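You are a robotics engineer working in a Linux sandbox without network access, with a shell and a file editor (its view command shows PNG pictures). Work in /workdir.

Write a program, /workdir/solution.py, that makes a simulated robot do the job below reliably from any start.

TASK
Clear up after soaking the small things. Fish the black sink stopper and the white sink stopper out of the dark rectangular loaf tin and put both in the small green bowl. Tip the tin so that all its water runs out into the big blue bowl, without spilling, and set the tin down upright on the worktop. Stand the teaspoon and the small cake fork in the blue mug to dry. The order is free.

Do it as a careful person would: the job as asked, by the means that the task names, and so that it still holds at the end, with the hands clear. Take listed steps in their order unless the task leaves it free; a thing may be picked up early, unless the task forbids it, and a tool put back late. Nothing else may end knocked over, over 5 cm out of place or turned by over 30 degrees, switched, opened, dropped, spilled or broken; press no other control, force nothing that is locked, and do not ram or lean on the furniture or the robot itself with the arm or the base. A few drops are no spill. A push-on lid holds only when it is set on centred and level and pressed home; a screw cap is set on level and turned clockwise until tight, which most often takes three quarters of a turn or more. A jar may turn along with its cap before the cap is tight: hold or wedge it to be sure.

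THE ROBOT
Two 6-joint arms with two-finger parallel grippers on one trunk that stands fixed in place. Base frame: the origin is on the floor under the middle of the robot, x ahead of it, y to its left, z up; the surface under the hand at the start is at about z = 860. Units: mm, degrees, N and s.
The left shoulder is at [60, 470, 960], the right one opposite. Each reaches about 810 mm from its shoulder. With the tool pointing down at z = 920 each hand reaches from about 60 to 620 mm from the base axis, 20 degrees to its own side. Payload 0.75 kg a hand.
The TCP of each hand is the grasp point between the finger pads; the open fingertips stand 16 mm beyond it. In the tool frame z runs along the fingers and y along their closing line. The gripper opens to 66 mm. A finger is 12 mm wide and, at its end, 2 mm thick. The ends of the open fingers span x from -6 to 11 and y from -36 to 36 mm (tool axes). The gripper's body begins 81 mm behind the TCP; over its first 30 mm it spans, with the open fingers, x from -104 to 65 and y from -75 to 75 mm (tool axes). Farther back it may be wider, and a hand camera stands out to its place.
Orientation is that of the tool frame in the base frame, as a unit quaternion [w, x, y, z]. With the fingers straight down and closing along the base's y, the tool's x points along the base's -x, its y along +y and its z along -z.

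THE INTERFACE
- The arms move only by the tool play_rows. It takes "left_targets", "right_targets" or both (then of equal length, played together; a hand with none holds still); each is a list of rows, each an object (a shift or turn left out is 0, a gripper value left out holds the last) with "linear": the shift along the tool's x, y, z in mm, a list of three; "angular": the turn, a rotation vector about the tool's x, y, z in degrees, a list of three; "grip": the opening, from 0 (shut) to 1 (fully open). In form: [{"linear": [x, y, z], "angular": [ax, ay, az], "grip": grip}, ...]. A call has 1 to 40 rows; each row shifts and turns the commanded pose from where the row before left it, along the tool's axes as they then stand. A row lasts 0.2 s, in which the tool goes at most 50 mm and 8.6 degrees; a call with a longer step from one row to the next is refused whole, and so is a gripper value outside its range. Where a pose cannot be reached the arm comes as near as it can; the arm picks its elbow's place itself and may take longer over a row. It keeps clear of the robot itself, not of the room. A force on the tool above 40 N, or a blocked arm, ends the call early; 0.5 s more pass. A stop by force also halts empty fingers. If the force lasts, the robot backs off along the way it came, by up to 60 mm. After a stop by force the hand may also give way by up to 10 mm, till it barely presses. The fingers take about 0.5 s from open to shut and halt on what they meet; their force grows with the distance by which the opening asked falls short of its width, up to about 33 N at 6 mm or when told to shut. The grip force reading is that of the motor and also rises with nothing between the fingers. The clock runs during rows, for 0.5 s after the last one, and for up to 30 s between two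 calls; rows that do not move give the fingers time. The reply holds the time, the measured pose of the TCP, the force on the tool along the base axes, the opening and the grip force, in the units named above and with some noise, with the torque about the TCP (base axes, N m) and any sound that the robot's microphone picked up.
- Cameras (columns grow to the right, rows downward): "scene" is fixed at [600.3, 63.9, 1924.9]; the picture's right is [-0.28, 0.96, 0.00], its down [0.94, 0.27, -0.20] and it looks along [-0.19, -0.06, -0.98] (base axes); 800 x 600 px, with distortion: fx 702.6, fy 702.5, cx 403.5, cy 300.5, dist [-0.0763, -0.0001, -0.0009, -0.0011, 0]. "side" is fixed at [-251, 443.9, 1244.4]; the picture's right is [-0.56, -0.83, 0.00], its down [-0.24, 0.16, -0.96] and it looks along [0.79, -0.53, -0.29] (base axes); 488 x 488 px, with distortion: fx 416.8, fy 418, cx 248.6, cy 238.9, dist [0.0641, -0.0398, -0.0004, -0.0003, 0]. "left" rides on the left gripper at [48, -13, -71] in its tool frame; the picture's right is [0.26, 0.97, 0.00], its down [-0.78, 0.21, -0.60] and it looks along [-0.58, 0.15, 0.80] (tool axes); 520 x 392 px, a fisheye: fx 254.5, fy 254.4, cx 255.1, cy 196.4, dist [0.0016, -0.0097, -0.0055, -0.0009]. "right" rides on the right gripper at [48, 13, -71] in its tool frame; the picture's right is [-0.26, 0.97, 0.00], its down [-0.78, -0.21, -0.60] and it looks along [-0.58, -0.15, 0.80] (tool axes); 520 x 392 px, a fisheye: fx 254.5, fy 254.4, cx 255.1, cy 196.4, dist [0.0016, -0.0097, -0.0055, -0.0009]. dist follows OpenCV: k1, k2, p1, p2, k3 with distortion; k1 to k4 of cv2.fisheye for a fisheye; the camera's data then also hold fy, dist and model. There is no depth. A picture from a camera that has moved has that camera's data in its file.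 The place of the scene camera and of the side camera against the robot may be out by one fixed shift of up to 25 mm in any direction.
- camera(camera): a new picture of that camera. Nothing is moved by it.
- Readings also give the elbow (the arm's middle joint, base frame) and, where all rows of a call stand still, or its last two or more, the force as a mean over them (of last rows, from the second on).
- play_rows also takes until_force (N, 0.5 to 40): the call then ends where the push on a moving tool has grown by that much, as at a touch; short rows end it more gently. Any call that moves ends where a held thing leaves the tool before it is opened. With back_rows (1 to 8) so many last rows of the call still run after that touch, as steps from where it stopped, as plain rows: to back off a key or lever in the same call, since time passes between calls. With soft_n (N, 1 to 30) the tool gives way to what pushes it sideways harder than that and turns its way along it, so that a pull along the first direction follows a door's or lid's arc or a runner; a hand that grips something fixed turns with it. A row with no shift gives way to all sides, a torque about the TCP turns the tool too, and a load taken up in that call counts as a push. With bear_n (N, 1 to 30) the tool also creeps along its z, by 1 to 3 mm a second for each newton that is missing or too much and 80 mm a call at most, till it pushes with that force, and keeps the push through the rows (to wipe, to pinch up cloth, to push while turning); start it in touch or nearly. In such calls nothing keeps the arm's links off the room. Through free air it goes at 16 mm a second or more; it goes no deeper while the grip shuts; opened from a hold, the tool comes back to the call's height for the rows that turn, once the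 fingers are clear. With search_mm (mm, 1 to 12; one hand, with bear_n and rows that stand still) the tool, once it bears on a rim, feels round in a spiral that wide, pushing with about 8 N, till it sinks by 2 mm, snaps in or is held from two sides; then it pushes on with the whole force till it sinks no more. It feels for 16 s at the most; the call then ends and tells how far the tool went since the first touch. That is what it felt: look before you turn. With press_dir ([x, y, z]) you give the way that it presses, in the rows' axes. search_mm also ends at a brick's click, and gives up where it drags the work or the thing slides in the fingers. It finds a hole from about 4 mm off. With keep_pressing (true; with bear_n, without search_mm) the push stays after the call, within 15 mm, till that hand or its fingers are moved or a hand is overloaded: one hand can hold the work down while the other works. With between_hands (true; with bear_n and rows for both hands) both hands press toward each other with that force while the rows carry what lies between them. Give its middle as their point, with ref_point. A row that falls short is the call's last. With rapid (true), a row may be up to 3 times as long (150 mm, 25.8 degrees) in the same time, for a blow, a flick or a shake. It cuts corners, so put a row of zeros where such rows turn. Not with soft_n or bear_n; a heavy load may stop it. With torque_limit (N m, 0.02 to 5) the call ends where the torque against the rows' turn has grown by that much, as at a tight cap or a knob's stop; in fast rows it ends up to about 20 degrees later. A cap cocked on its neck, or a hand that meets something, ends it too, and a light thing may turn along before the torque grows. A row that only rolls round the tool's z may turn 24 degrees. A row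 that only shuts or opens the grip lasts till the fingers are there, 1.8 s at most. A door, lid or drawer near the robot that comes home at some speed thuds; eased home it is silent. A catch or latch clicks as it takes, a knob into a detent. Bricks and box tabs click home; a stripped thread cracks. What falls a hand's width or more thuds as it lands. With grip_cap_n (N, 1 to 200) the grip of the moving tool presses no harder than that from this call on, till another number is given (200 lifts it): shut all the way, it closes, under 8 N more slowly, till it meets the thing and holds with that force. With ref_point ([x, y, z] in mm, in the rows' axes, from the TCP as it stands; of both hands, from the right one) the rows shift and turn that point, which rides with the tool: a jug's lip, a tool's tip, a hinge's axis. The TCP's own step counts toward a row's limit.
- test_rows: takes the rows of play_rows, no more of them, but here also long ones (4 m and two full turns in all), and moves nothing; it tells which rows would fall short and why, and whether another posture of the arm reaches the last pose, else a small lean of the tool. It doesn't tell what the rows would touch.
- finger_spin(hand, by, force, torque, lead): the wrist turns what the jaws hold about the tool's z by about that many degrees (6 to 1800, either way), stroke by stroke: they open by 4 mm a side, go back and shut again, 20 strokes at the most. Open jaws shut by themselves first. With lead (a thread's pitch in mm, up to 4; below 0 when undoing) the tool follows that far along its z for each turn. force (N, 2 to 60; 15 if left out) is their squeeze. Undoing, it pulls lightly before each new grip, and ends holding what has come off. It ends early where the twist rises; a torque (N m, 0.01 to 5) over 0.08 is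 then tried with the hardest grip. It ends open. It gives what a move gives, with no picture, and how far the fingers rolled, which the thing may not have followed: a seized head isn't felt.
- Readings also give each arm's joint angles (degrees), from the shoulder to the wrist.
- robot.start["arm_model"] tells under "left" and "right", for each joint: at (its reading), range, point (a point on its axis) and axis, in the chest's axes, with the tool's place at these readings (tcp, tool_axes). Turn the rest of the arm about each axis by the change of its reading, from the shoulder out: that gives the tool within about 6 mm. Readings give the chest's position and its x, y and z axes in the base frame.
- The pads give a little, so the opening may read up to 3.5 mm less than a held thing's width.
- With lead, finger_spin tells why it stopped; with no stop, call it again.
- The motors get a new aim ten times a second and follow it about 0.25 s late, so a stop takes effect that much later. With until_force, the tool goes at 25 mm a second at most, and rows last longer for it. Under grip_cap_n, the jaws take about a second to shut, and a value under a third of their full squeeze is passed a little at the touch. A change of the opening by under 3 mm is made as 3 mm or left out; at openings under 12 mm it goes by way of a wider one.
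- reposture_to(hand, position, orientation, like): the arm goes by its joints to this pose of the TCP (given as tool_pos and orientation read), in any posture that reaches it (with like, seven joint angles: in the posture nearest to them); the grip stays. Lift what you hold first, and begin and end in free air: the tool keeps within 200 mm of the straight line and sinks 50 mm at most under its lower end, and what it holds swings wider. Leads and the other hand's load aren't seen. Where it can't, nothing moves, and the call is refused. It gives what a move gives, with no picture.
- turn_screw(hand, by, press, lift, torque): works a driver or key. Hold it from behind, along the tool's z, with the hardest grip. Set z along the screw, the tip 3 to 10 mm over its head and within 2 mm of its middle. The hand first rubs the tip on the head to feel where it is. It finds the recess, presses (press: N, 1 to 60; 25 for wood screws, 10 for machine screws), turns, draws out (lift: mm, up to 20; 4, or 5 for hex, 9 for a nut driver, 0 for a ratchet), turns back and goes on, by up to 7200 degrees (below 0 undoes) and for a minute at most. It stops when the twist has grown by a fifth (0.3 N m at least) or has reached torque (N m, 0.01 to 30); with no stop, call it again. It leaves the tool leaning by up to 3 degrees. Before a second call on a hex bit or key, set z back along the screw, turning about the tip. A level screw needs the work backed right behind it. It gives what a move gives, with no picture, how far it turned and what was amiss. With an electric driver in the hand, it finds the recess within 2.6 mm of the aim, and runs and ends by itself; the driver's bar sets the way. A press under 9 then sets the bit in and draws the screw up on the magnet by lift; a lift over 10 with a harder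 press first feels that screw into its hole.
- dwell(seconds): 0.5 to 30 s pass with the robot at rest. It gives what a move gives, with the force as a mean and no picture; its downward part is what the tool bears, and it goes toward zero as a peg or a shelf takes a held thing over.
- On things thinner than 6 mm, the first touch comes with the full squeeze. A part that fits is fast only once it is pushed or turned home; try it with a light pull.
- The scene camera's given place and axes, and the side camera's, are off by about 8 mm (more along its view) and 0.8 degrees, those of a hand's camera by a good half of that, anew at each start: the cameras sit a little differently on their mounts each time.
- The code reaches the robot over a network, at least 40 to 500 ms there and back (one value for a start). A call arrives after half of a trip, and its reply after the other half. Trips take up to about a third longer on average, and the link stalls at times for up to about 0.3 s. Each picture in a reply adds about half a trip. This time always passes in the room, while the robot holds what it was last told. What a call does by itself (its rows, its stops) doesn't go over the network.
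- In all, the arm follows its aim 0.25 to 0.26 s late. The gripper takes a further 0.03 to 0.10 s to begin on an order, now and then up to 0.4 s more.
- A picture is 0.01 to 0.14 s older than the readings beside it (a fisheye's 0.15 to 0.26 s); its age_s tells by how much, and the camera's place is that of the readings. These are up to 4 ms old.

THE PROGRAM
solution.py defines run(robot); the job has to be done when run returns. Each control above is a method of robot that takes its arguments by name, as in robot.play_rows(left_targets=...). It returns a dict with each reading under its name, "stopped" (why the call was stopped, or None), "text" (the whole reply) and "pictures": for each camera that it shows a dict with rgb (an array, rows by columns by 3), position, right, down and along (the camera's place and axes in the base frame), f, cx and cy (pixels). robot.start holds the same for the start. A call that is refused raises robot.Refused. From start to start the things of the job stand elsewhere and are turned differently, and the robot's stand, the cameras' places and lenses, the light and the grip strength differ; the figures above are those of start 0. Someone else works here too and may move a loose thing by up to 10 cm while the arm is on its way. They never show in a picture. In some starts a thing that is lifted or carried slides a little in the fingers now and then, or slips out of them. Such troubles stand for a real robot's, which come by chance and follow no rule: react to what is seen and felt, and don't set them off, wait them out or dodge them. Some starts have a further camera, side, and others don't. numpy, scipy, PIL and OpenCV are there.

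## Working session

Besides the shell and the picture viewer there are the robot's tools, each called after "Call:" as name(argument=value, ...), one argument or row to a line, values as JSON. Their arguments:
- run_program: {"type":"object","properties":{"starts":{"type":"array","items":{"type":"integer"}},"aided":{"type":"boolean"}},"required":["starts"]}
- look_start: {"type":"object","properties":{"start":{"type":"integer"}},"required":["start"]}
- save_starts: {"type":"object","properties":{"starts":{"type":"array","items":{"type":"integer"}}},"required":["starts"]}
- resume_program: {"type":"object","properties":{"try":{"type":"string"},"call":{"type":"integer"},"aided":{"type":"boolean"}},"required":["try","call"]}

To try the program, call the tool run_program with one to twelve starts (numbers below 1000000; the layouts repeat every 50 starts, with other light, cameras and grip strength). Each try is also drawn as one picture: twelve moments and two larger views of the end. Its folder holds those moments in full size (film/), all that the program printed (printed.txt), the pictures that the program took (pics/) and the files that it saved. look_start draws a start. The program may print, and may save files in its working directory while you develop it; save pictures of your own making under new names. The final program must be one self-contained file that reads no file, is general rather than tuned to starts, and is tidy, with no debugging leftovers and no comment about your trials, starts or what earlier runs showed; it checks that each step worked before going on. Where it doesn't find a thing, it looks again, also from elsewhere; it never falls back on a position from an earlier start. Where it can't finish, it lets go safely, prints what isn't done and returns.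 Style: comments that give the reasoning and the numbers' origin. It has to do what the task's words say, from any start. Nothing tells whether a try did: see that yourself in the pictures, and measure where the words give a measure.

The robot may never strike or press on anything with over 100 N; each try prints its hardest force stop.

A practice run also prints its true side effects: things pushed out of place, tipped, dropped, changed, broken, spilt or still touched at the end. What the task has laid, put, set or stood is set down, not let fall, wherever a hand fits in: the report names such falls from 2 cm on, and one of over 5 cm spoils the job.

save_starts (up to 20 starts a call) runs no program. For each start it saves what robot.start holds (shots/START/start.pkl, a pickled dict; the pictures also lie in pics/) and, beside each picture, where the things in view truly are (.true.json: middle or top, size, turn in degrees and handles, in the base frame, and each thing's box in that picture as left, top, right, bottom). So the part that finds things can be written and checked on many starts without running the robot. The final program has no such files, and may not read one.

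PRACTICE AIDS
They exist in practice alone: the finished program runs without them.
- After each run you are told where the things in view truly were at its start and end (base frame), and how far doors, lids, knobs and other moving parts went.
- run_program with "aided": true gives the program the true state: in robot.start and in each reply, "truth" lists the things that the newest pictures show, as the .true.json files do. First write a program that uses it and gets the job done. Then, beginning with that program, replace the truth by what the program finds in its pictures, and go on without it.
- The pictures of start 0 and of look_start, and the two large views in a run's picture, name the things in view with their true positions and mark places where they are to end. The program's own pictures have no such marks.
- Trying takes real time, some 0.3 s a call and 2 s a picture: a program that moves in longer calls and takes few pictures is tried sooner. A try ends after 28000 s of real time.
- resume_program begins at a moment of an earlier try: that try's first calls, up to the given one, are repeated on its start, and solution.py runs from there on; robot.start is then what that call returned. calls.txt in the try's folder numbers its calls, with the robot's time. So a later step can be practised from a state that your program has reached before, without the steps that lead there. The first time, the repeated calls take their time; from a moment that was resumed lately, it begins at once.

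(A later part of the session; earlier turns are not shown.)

```bash
cd /workdir && sed -n 1040,1580p solution.py
```

```text
    def match_near(self, camera, picture, name):
        """The place that suits a thing's outline best within 40 mm of where it was, if any does."""
        world, spot = self.world, self.world.known[name][:2]
        matches = picture.search(world.camera(camera, picture), name, spot - 40, spot + 40, pull=0.002)
        for score, *place in matches:
            # That is the least for a good match, less what the pull takes off at 10 mm.
            if score > 0.66 and self.is_free(name, place, [name, *VESSELS]):
                return place
        return None

    def look(self, arm, name):
        """See to a thing's place, by the hand's camera or the scene's. Tell how far it is off."""
        world, missed = self.world, False
        for camera in (arm.side, "scene"):
            picture = self.picture(camera)
            world.fit_things(camera, picture, world.lying - {name})
            if world.in_view(camera, picture, name).mean() <= LEAST_VIEW:
                continue
            known, match = copy.deepcopy(world.known), self.match_near(camera, picture, name)
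            # From the scene camera the hand half covers the thing, and a search is easily misled.
            # The edges that are left can still bear out the place.
            trusted = match is not None and camera != "scene"
            world.note(name, match if trusted else known[name])
            share = world.fit_things(camera, picture, [name], rough=False).get(name, 0)
            if share > (0.35 if trusted else 0.5):
                off = world.known[name] - known[name]
                return length(off[:2]) + abs(off[2])
            world.known, missed = known, missed or share < 0.25 or match is not None
        if missed:
            raise Moved(f"the {name} isn't where it was")
        return 0.0

    def viewpoint(self, arm, name, grasp):
        """A pose like `grasp`, well above the vessels, from which the camera sees all of a thing."""
        thing = self.world.outline(name)
        ahead, aside, back, tip = choices(ahead=np.arange(-90, 91, 30), aside=[-40, 0, 40],
                                          back=[140, 180, 220], tip=[-30, -15, 0, 15, 30])
        poses = moved_to(grasp, thing.mean(0)) @ turn(y=tip) @ shift(ahead, aside, -back)
        x, y, z = np.moveaxis(apply(inverse(poses @ self.world.lens(arm.side)), thing), -1, 0)
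        # The camera's view is clear from 42 to 12 degrees above its axis, and between the fingers.
        up, sideways = np.degrees(np.arctan2(-y, z)), np.degrees(np.arctan2(np.abs(x), z))
        hidden = (up > 40) | (sideways > 40) | ((up < 14) & (sideways > 14)) | (up < -20)
        cost = (arm.strain(poses) + 6 * hidden.mean(-1) + (tip / 60)**2
                + (length(origin(poses) - origin(grasp) - [0, 0, 150]) / 150)**2
                + TOO_COSTLY * (arm.lowest(poses) < CLEAR_HEIGHT))
        return Plan(poses, cost).best(f"look at the {name}")

    def size_up(self, name, plan):
        """Choose an arm and a grip, and look from close by that the thing is where the plan has it."""
        arm = min(self.arms.values(), key=lambda arm: plan(arm).cost)
        for _ in range(3):
            grip = plan(arm).best(f"take the {name}")
            arm.swing(self.viewpoint(arm, name, self.world[name] @ grip), rest=1, opening=FULL_OPENING)
            if self.look(arm, name) < PLAN_SLACK:
                return arm, grip
        raise Moved(f"the {name} doesn't stay in place")

    def close_in(self, arm, name, poses, opening=None):
        """Go through these poses, given in a thing's frame, and see at each that it has stayed.

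        The steps should shrink, so that the last one leaves little room for error. Up to 8 mm are
        made good in the next step, and up to 25 mm by doing the step again.
        """
        for pose in poses:
            for _ in range(3):
                arm.glide(self.world[name] @ pose, speed=70, rest=1, opening=opening)
                off = self.look(arm, name)
                arm.retrim()
                if off > 25:
                    raise Moved(f"the {name} has moved")
                if off < 8:
                    break

    def take_hold(self, arm, name, widths, balls):
        """Shut the fingers on a thing, and make sure by their opening that it is between them."""
        opening = arm.opening
        arm.grip(0)
        if not widths[0] <= arm.opening <= widths[1]:
            arm.mishaps.append(arm.q)
            arm.grip(opening)
            raise Setback(f"the fingers didn't get hold of the {name}")
        arm.load = carried(inverse(arm.tool) @ self.world[name], balls)
        arm.taken_at = arm.tool
        self.world.lying.discard(name)

    def bring(self, arm, vessel, plan, heights, short=0.0):
        """Lower what is held into a vessel by these heights.

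        Till the last step the hand stays `short` of where its fingers point to. A vessel that isn't
        in its place is found anew. But if it moves on the way down, the load may have pushed it and
        turned in the grip, so that is a setback.
        """
        arm.rise()
        for _ in range(3):
            release = plan().best(f"reach into the {vessel}")
            entry = shift(*-short * unit(release[:2, 2])) @ release
            arm.swing(arm.above(self.world[vessel] @ entry, heights[0]), rest=1)
            try:
                if self.look(arm, vessel) < PLAN_SLACK:
                    break
            except Moved:
                self.park(arm)
                self.find(vessel)
        else:
            raise Moved(f"the {vessel} doesn't stay in place")
        self.close_in(arm, vessel, [*shift(z=heights[1:]) @ entry, release])

    def let_go(self, arm, opening):
        arm.load = arm.load[:0]
        arm.grip(opening)

    def put_back(self, arm, at_once):
        """Set what is held down where it was taken, or at once, on what lies below it."""
        if at_once:
            arm.lower(shift(z=WORKTOP - arm.lowest(arm.tool)) @ arm.tool)
        else:
            arm.rise()  # gently enough for a tin with water in it
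            arm.swing(arm.above(arm.taken_at, CLEAR_HEIGHT - WORKTOP), speed=80, spin=20)
            arm.lower(arm.taken_at)
        self.let_go(arm, arm.opening + 30)

    def withdraw(self):
        """Put down what the hands still hold and take them away, starting anew after a stop."""
        for arm in self.arms.values():
            for attempt in range(5):
                try:
                    if len(arm.load):
                        self.put_back(arm, at_once=attempt >= 3)
                    self.park(arm)
                    break
                except (Setback, self.robot.Refused) as setback:
                    print(f"While withdrawing: {setback}")


def outline_balls(name, radius):
    return np.c_[OUTLINE[name][:, 0], np.full(len(OUTLINE[name]), radius)]


def vessel_balls(name):
    """A vessel's rim and its foot, which is under half as wide for the bowls and the plate."""
    rim = outline_balls(name, 0)
    foot = 1.0 if name == "mug" else 0.85 if name == "tin" else 0.45
    return np.r_[rim, rim * [foot, foot, 0, 0] + [0, 0, WORKTOP, 0]]


def coincide(name, place, other, its_place):
    """Whether two outlines run together for a quarter of their length, and so belong to one thing."""
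    a, b = apply(placed(place), OUTLINE[name][:, 0]), apply(placed(its_place), OUTLINE[other][:, 0])
    return np.mean(length(a[:, None, :2] - b[:, :2]).min(1) < 6) > 0.25


# ---------------------------------------------------------------------------------------------
# The stoppers
# ---------------------------------------------------------------------------------------------

KNOB_OPENING = 40.0  # 12 mm to spare on either side of a knob
KNOB_RELEASE = 26.0  # just enough to come clear, since the bowl is narrow
KNOB_WIDTHS = (9.0, 19.0)  # a knob is 15 mm thick, and the pads give by up to 3.5 mm


def plan_stopper_release(arm, name, grip):
    """The tool's pose, in the small bowl's frame, that sets a held stopper down."""
    bowl = arm.world["small bowl"]
    # The two lie side by side, 22 mm off the middle, where the floor has risen by some 5 mm.
    spot = shift(0, 22 if name == STOPPERS[0] else -22, SMALL_BOWL_FLOOR + 6 - TIN_FLOOR)
    # Tipping it lends the arm more reach. The edge of its disc then comes down first.
    facing, tip = choices(facing=np.arange(0, 360, 15.0), tip=[0, 10, 20])
    poses = (turn(z=bearing(origin(bowl) - SHOULDER["left"])) @ spot @ shift(z=TIN_FLOOR + 0.4 * tip)
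             @ turn(y=-tip) @ turn(z=facing) @ shift(z=-TIN_FLOOR) @ grip)
    tools = bowl @ poses
    twist = arm.world.read_joints(arm.side, tools)[:, 5]
    return Plan(poses, arm.strain(tools) + arm.strain(shift(z=100) @ tools)
                + arm.crowding(tools, KNOB_RELEASE) + (twist / 150)**2 + (tip / 12)**2)


def plan_stopper(arm, name):
    """The grip, in the stopper's frame, that takes it by its knob."""
    stopper = arm.world[name]
    lean, swerve = choices(lean=np.arange(0, 31, 5.0), swerve=np.arange(-90, 91, 15.0))
    heading = bearing(origin(stopper) - SHOULDER[arm.side]) + swerve
    # The fingertips lie 3 mm off the tool's axis. They stay 4 mm above the disc.
    grips = shift(z=KNOB_TOP - 10) @ pointing(heading, lean) @ shift(-3, 0, -10)
    tools = stopper @ grips
    cost = (arm.strain(tools) + arm.strain(shift(z=120) @ tools) + arm.crowding(tools, KNOB_OPENING)
            + (lean / 40)**2 + (swerve / 150)**2)
    return Plan(grips, cost, lambda grip: plan_stopper_release(arm, name, grip).cost)


def move_stopper(lookout, name):
    arm, grip = lookout.size_up(name, lambda arm: plan_stopper(arm, name))
    lookout.close_in(arm, name, shift(z=[90, 45, 14, 0]) @ grip, KNOB_OPENING)
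    lookout.take_hold(arm, name, KNOB_WIDTHS, outline_balls(name, 5))
    lookout.bring(arm, "small bowl", lambda: plan_stopper_release(arm, name, grip), [150, 70, 15])
    lookout.let_go(arm, KNOB_RELEASE)


# ---------------------------------------------------------------------------------------------
# The tin
# ---------------------------------------------------------------------------------------------

WALL_OPENING = 44.0  # 15 mm to spare on either side of the flange
# The wall reads 3 to 4 mm. When the tin slides down, its flange parts the fingers further.
WALL_WIDTHS = (1.5, 4.6)
# The walls slope by 10 degrees and the flange stands out beyond them. At this lean the outer
# finger meets the flange and, 50 mm lower, the wall, so that the tin can't sag in the grip.
WALL_LEAN, WALL_DEPTH = 14.0, 50.0
# Heights of the tin's lowest point. It pours from 25 mm above the big bowl's rim. It is carried
# higher, since it would hang some 60 mm lower if it slid down to the fingertips.
POUR_HEIGHT, CARRY_HEIGHT = 985.0, 1025.0
# Water that stands 25 mm deep reaches a corner's rim at 20 degrees, and since the walls slope
# the last of it has left at 80.
FIRST_TILT, LAST_TILT = 14.0, 102.0
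# The tilts at which the bowl is looked at again, and the degrees a second on the way to each.
POUR_STAGES = ((26.0, 6), (40.0, 5), (58.0, 6), (80.0, 10), (LAST_TILT, 14))
TIN_CORNERS = np.array([(sx * x, sy * y, z) for sx in (1, -1) for sy in (1, -1)
                        for x, y, z in ((*TIN_HALF, TIN_TOP), (*(TIN_HALF - 16), WORKTOP))])


def tipped(tilt, way):
    """The tin's pose at this tilt, for a way to pour: (downhill, heading, swerve, x, y).

    It is tipped toward its corner in the direction `downhill`. That corner's lip stays over
    (x, y), short of it by the 25 mm that the stream carries. It points to `heading` at first, and
    turns by `swerve` on the way.
    """
    downhill, heading, swerve, x, y = np.moveaxis(way, -1, 0)
    along = np.stack([np.cos(np.radians(downhill)), np.sin(np.radians(downhill))], -1)
    lip = np.sign(along) * (TIN_HALF - 17.6) + 14 * along
    pose = (turn(z=heading + swerve * (tilt - FIRST_TILT) / (LAST_TILT - FIRST_TILT)) @ shift(-25)
            @ turn(y=tilt) @ turn(z=-downhill) @ shift(-lip[..., 0], -lip[..., 1], -TIN_TOP))
    return shift(x, y, POUR_HEIGHT - apply(pose, TIN_CORNERS)[..., 2].min(-1)) @ pose


def plan_pour(arm, grip, lifted):
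    """The way to pour with this grip, starting from the tin's pose `lifted`."""
    bowl = origin(arm.world["big bowl"])[:2]
    downhill, twist, swerve, nearer = choices(
        downhill=[a + b for a in (0, 180) for b in (-60, -45, -30, 30, 45, 60)],
        twist=np.arange(-75, 76, 15.0), swerve=np.arange(-75, 76, 25.0), nearer=[0, 20, 40, 55])
    ways = np.c_[downhill, bearing(lifted[:2, 0]) + twist + downhill, swerve,
                 bowl + nearer[:, None] * unit(SHOULDER[arm.side][:2] - bowl)]
    tilts = np.array([FIRST_TILT, 30, 50, 75, LAST_TILT])
    tools = tipped(tilts[:, None], ways) @ grip
    joints = arm.world.read_joints(arm.side, np.concatenate([0 * tools[:1] + lifted @ grip, tools]))
    travel = np.abs(np.diff(joints, axis=0)).max(-1)
    # Over a long side the water would come in a broad sheet, so the lip is best led lengthwise.
    cost = (arm.strain(tools).max(0) + (travel.sum(0) / 250)**2 + TOO_COSTLY * (travel.max(0) > 120)
            + (nearer / 45)**4 + (swerve / 120)**2 + 0.5 * np.sin(np.radians(downhill))**4)
    few = np.argsort(cost)[:100]
    return Plan(ways[few], cost[few] + arm.crowding(tools[:, few], 5, BESIDE_TIN).max(0))


def plan_tin(arm):
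    """The grip on the middle of a long wall, in the tin's frame, that is best for pouring."""
    tin = arm.world["tin"]
    lifted = shift(z=CARRY_HEIGHT - WORKTOP) @ tin
    wall, roll, slant = choices(wall=[0, 180], roll=[0, 180], slant=np.arange(-27, 28, 9.0))
    grips = (turn(z=wall) @ shift(0, TIN_HALF[1] - 4, TIN_TOP) @ turn(x=-WALL_LEAN)
             @ shift(z=-WALL_DEPTH) @ pointing(0, slant, roll) @ shift(-3, 0, -16))
    cost = (arm.strain(tin @ grips) + arm.strain(lifted @ grips) + (slant / 40)**2
            + arm.crowding(tin @ grips, WALL_OPENING, BESIDE_TIN))
    return Plan(grips, cost, lambda grip: plan_pour(arm, grip, lifted).cost)


def free_place(arm, place, grip):
    """A place for the tin near this one, with room to the other vessels."""
    x, y = choices(x=np.arange(-60, 61, 6.0), y=np.arange(-120, 121, 6.0))
    places = shift(x, y) @ place
    room = arm.world.gaps(apply(places, OUTLINE["tin"][:, 0]), BESIDE_TIN).min(-1)
    cost = shortage(room, 5, 35) + arm.strain(places @ grip) + (np.hypot(x, y) / 60)**2
    return Plan(places, cost).best("set the tin down")


def has_slid(arm):
    return arm.opening > WALL_WIDTHS[1]


def carry_tin(arm, poses, **pace):
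    arm.glide(poses, **pace)
    arm.retrim()
    if has_slid(arm):
        raise Setback("it has slid in the fingers")


def pour_out(lookout, arm, grip, lifted, way_back):
    """Tip the tin over the big bowl. Each leg that is begun adds its return to `way_back`."""
    lookout.look(arm, "big bowl")
    way = plan_pour(arm, grip, lifted).best("pour into the big bowl")
    ready = tipped(FIRST_TILT, way) @ grip
    over_bowl = arm.above(ready, CARRY_HEIGHT - POUR_HEIGHT)
    way_back.append(lifted @ grip)
    carry_tin(arm, over_bowl, speed=60, spin=12)
    way_back.append(over_bowl)
    carry_tin(arm, ready, speed=50, rest=1)
    reached = FIRST_TILT
    for tilt, spin in POUR_STAGES:
        if lookout.look(arm, "big bowl") > PLAN_SLACK:
            raise Moved("the big bowl has moved")
        poses = tipped(np.linspace(reached, tilt, 4), way) @ grip
        way_back.append(shift(z=22) @ poses[1::-1])  # as much as it sinks when the joints turn back
        carry_tin(arm, poses[1:], speed=60, spin=spin)
        reached = tilt
    arm.play([], rest=15)  # 3 s for the last drops
    lookout.done.add("tin")


def set_tin_down(lookout, arm, grip, place, way_back):
    for poses in way_back[::-1]:
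        arm.glide(shift(z=20 * has_slid(arm)) @ poses, speed=80, spin=20)
        arm.retrim()
    if way_back:
        try:
            lookout.look(arm, "big bowl")
        except Moved:
            lookout.survey(names=ROUND)
        place = free_place(arm, place, grip)
    arm.lower(place @ grip)
    lookout.let_go(arm, WALL_OPENING)
    lookout.world.note("tin", [*origin(place)[:2], bearing(place[:2, 0])])
    arm.glide(arm.tool @ shift(z=-80))


def empty_tin(lookout, name):
    world = lookout.world
    arm, grip = lookout.size_up(name, plan_tin)
    lookout.close_in(arm, name, grip @ shift(z=[-110, -70, -40, -14, 0]), WALL_OPENING)
    lookout.take_hold(arm, name, WALL_WIDTHS, np.c_[TIN_CORNERS, np.zeros(8)])
    # The big bowl's rim may nearly overhang the tin, which therefore moves aside as it rises.
    place, way_back = free_place(arm, world[name], grip), []
    lifted = shift(z=CARRY_HEIGHT - WORKTOP) @ place
    arm.trim = np.zeros(6)
    try:
        carry_tin(arm, [shift(z=30) @ world[name] @ grip, shift(z=80) @ place @ grip], speed=50)
        carry_tin(arm, lifted @ grip, speed=50, rest=1)
        pour_out(lookout, arm, grip, lifted, way_back)
    finally:
        if len(arm.load):
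            set_tin_down(lookout, arm, grip, place, way_back)


# ---------------------------------------------------------------------------------------------
# The cutlery
# ---------------------------------------------------------------------------------------------

HANDLE_OPENING = 26.0  # 7 mm to spare on either side of a handle
HANDLE_WIDTHS = (4.0, 13.0)  # one that rolls onto its edge as it is gripped is let go again
# A piece is best held this far from its middle: standing in the mug, that is 25 mm above the rim.
HANDLE_SPOT = -42.0
PRESS_SPOTS = (-58.0, -44.0, -30.0, 46.0)  # along the handle, and in the middle of the head
# A rake's fingers stand on either side of a piece's balance point, and this far from its axis.
RAKE_SPOT, RAKE_GAP = -12.0, 24.0
DRAG_COST = 2.5  # a piece is only dragged about if taking it where it lies would cost more


def plan_cutlery_release(arm, grip, second):
    """The tool's pose, in the mug's frame, that stands a held piece in it head down."""
    facing, tilt = choices(facing=np.arange(0, 360, 10.0), tilt=[5, 10, 15, 20, 25])
    # The piece's top leans away from the hand, so that it falls clear of the fingers. The second
    # piece is let go a little higher, since it comes to rest on the head of the first.
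    tip = shift(12, 0, MUG_FLOOR + (13 if second else 7))
    poses = turn(z=facing) @ tip @ turn(y=90 - tilt) @ shift(-CUTLERY_HALF, 0, -WORKTOP - 5) @ grip
    mug = arm.world["mug"]
    cost = arm.strain(mug @ poses) + arm.strain(shift(z=120) @ mug @ poses) + ((tilt - 15) / 20)**2
    few = np.argsort(cost)[:40]
    return Plan(poses[few], cost[few] + arm.crowding(mug @ poses[few], HANDLE_OPENING))


def plan_cutlery(arm, place, second):
    """The grip, in a piece's frame, that takes it from this place into the mug."""
    lean, sway, roll = choices(lean=np.arange(-30, 41, 5.0), sway=[0, -4, 4, -7, 7], roll=[0, 180])
    # The hand's rail is level with the mug's rim, and swaying aside takes its end up and away.
    # But a flat handle that is pinched edge to edge rolls over from a sway of about 7 degrees on.
    # The fingertips meet the worktop: with a lean by a corner (they are 10 mm wide), with a sway
    # by one finger.
    height = 5 * np.sin(np.radians(abs(lean))) + HANDLE_OPENING / 2 * np.sin(np.radians(abs(sway)))
    grips = (shift(HANDLE_SPOT, 0, WORKTOP + height) @ turn(x=sway) @ pointing(0, lean, roll)
             @ shift(-3, 0, -16))
    tools = place @ grips
    cost = (arm.strain(tools) + arm.strain(shift(z=120) @ tools) + arm.crowding(tools, HANDLE_OPENING)
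            + (lean / 50)**2 + (sway / 5)**4)
    if second:  # brushing the first piece does no harm, so this never forbids a grip
        cost += np.minimum(arm.crowding(tools, HANDLE_OPENING, STANDING_CUTLERY), 6)
    return Plan(grips, cost, lambda grip: plan_cutlery_release(arm, grip, second).cost)


def plan_dragging(arm, name, goal):
    """The pose, in a piece's frame, from which the fingertips drag it to the goal.

    Either the open fingers stand on the worktop behind it and rake it along, or the shut ones
    press on it; they cling to it better than the worktop does.
    """
    sideways = unit(origin(inverse(arm.world[name]) @ goal))[1]
    turns = np.arange(0, 360, 30.0)
    spot, heading, lean, roll = choices(spot=[*PRESS_SPOTS, RAKE_SPOT], heading=turns, lean=[0, 20, 40],
                                        roll=turns)
    hands, raking = pointing(heading, lean, roll), spot == RAKE_SPOT
    _, across, rising = hands[:, :3, 0].T  # the line of the fingertips' edge
    corner = 3 - np.clip(25 * rising, -5, 5)  # where that isn't level, its lower end touches
    poses = (shift(spot, -RAKE_GAP * np.sign(sideways) * raking, WORKTOP + 5 * ~raking) @ hands
             @ shift(-corner, 0, -16))
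    # A rake has to lie along the piece and meet it broadside. A pressed spoon rolls away from
    # under the fingers when it is drawn sideways, or unless their edge lies across its handle.
    askew = (abs(hands[:, 0, 1]) < 0.99) | (abs(sideways) < 0.8)
    cost = (lean / 50)**2 + np.where(raking, TOO_COSTLY * askew, 3 * sideways**2 + 2 - across**2)

    def effort(places, few):
        tools = places[:, None] @ poses[few]
        crowding = np.where(raking[few], arm.crowding(tools, FULL_OPENING), arm.crowding(tools, 0))
        return cost[few] + (arm.strain(tools) + arm.strain(shift(z=120) @ tools) + crowding).max(0)

    way = between(arm.world[name], goal, np.linspace(0, 1, 7))
    few = np.flatnonzero(cost < TOO_COSTLY)
    few = few[np.argsort(effort(way[:1], few))[:100]]
    return Plan(poses[few], effort(way, few))


def easiest_place(lookout, name, second):
    """From where a piece is best taken: where it lies, or a free place that it can be dragged to."""
    world = lookout.world
    x, y = choices(x=np.arange(-180, 91, 30.0), y=np.arange(-150, 151, 30.0))
    own = world.outline(name)[::3]
    others = np.concatenate([world.outline(other) for other in world.lying - {name}])
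    there = apply(shift(x, y), own)
    room = np.minimum(world.gaps(there), length(there[:, :, None, :2] - others[:, :2]).min(-1)).min(-1)
    # The worktop's front edge isn't looked for, but it lies beyond all that stands on it.
    too_near = there[..., 0].min(-1) < min(others[:, 0].min(), own[:, 0].min())
    cost = DRAG_COST + (np.hypot(x, y) / 80)**2 + shortage(room, 6, 40) + TOO_COSTLY * too_near

    def effort(place):
        taking = min(plan_cutlery(arm, place, second).cost for arm in lookout.arms.values())
        if taking >= TOO_COSTLY or np.allclose(place, world[name]):
            return taking
        return taking + min(plan_dragging(arm, name, place).cost for arm in lookout.arms.values())

    return Plan(shift(x, y) @ world[name], cost * (np.hypot(x, y) > 0), effort).best(f"take the {name}")


def drag(lookout, name, goal):
    """Draw a piece along the worktop to where the hand has room to take it."""
    world = lookout.world
    arm, pose = lookout.size_up(name, lambda arm: plan_dragging(arm, name, goal))
    raking = abs(origin(pose)[1]) > RAKE_GAP / 2
    lookout.close_in(arm, name, shift(z=[90, 45]) @ pose, FULL_OPENING if raking else HANDLE_OPENING)
    arm.glide(world[name] @ shift(z=12) @ pose, speed=50, opening=FULL_OPENING if raking else 0)
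    arm.retrim()
    arm.touch_down(world[name] @ pose)
    posture, first = arm.q, shift(z=-5) @ arm.tool  # 5 to 10 N, as soft as the arm is
    way = origin(goal) - origin(world[name])
    # Pressing fingers trail by 10 mm, and a rake has as far to go before it meets the piece.
    arm.glide([first, shift(*way + 10 * unit(way)) @ first], speed=30)
    lookout.park(arm)
    lookout.find(name)
    if length(origin(goal) - origin(world[name])) > length(way) / 2:
        arm.mishaps.append(posture)


def stand_cutlery(lookout, name):
    world, second = lookout.world, bool(lookout.done & set(CUTLERY))
    for _ in range(3):
        goal = easiest_place(lookout, name, second)
        if np.allclose(goal, world[name]):
            break
        drag(lookout, name, goal)
    arm, grip = lookout.size_up(name, lambda arm: plan_cutlery(arm, world[name], second))
    lookout.close_in(arm, name, shift(z=[90, 45, 12]) @ grip, HANDLE_OPENING)
    arm.touch_down(world[name] @ grip)
    lookout.take_hold(arm, name, HANDLE_WIDTHS, outline_balls(name, 3))
    # The tip enters 16 mm from the mug's near wall, three times its scatter. If the head has sagged
    # in the grip by up to 28 degrees, it then still finds the mouth, which is 70 mm wide.
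    lookout.bring(arm, "mug", lambda: plan_cutlery_release(arm, grip, second), [140, 100, 35], short=7)
    lookout.let_go(arm, HANDLE_OPENING)


# ---------------------------------------------------------------------------------------------
# The job
# ---------------------------------------------------------------------------------------------

# The spoon goes into the mug first, since the fork's narrow head slips in beside it more easily.
CHORES = {**dict.fromkeys(STOPPERS, move_stopper), "tin": empty_tin,
          **dict.fromkeys(CUTLERY, stand_cutlery)}
ROUNDS, ATTEMPTS = 2, 4
# The change of tone, over a fiftieth of a vessel's mouth, that shows something new in it. Grain
# makes up to half of this; clear water changes the least.
ARRIVAL = {"small bowl": 20.0, "big bowl": 7.0, "mug": 15.0}


def do_chore(lookout, name):
    """Do one chore, and see that it has worked."""
    home = HOME[name]
    lookout.find(name, home)
    before = lookout.inside(home)
    try:
        CHORES[name](lookout, name)
    except Slipped as slip:
        if name == "tin":
            raise
        print(f"{name}: {slip}")  # it may still have come down in the right place
    lookout.done.add(name)
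    lookout.withdraw()
    seen = lookout.survey()
    lookout.done -= seen - {"tin"}  # what lies about, or has fallen out again, isn't done
    after = lookout.inside(home)
    change = np.percentile(np.abs(after - before * np.median(after / before)), 98)
    if name == "tin":
        if change < ARRIVAL[home]:  # tipping it once more would bring no more water
            lookout.faults.append("the tin was tipped right over, but no water is seen in the big bowl")
    elif change < ARRIVAL[home] or name not in lookout.done:
        lookout.done.discard(name)
        raise Setback(f"it isn't seen in the {home}")


def persist(lookout, name, step):
    """Try a step till it has worked, clearing the hands away after each setback."""
    for _ in range(ATTEMPTS):
        try:
            return step()
        except Exception as setback:  # whatever it was, the hands mustn't be left holding something
            print(f"{name}: {setback}")
            if name in lookout.world.lying:
                lookout.doubted[name].append(lookout.world.known[name][:2])
            lookout.withdraw()
            if isinstance(setback, Lost) or name in lookout.done:
                return


def run(robot):
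    lookout = Lookout(robot)
    persist(lookout, "looking round", lookout.calibrate)
    for name in list(CHORES) * ROUNDS:
        # A stopper that is still in the tin would go out with the water.
        waiting = name == "tin" and any(lookout.in_tin(stopper) for stopper in STOPPERS)
        if name not in lookout.done and not waiting:
            persist(lookout, name, lambda: do_chore(lookout, name))
    faults = [f"the {name} isn't cleared" for name in CHORES if name not in lookout.done]
    faults += lookout.faults
    if "tin" not in lookout.survey():
        faults.append("the tin isn't seen to stand upright")
    print("Not done: " + "; ".join(faults) if faults else "All done.")
```

```bash
cd /workdir && cp solution.py dev/final_a.py && md5sum solution.py
```

```text
0fbf92cbe043820680865037baba529f  solution.py
```

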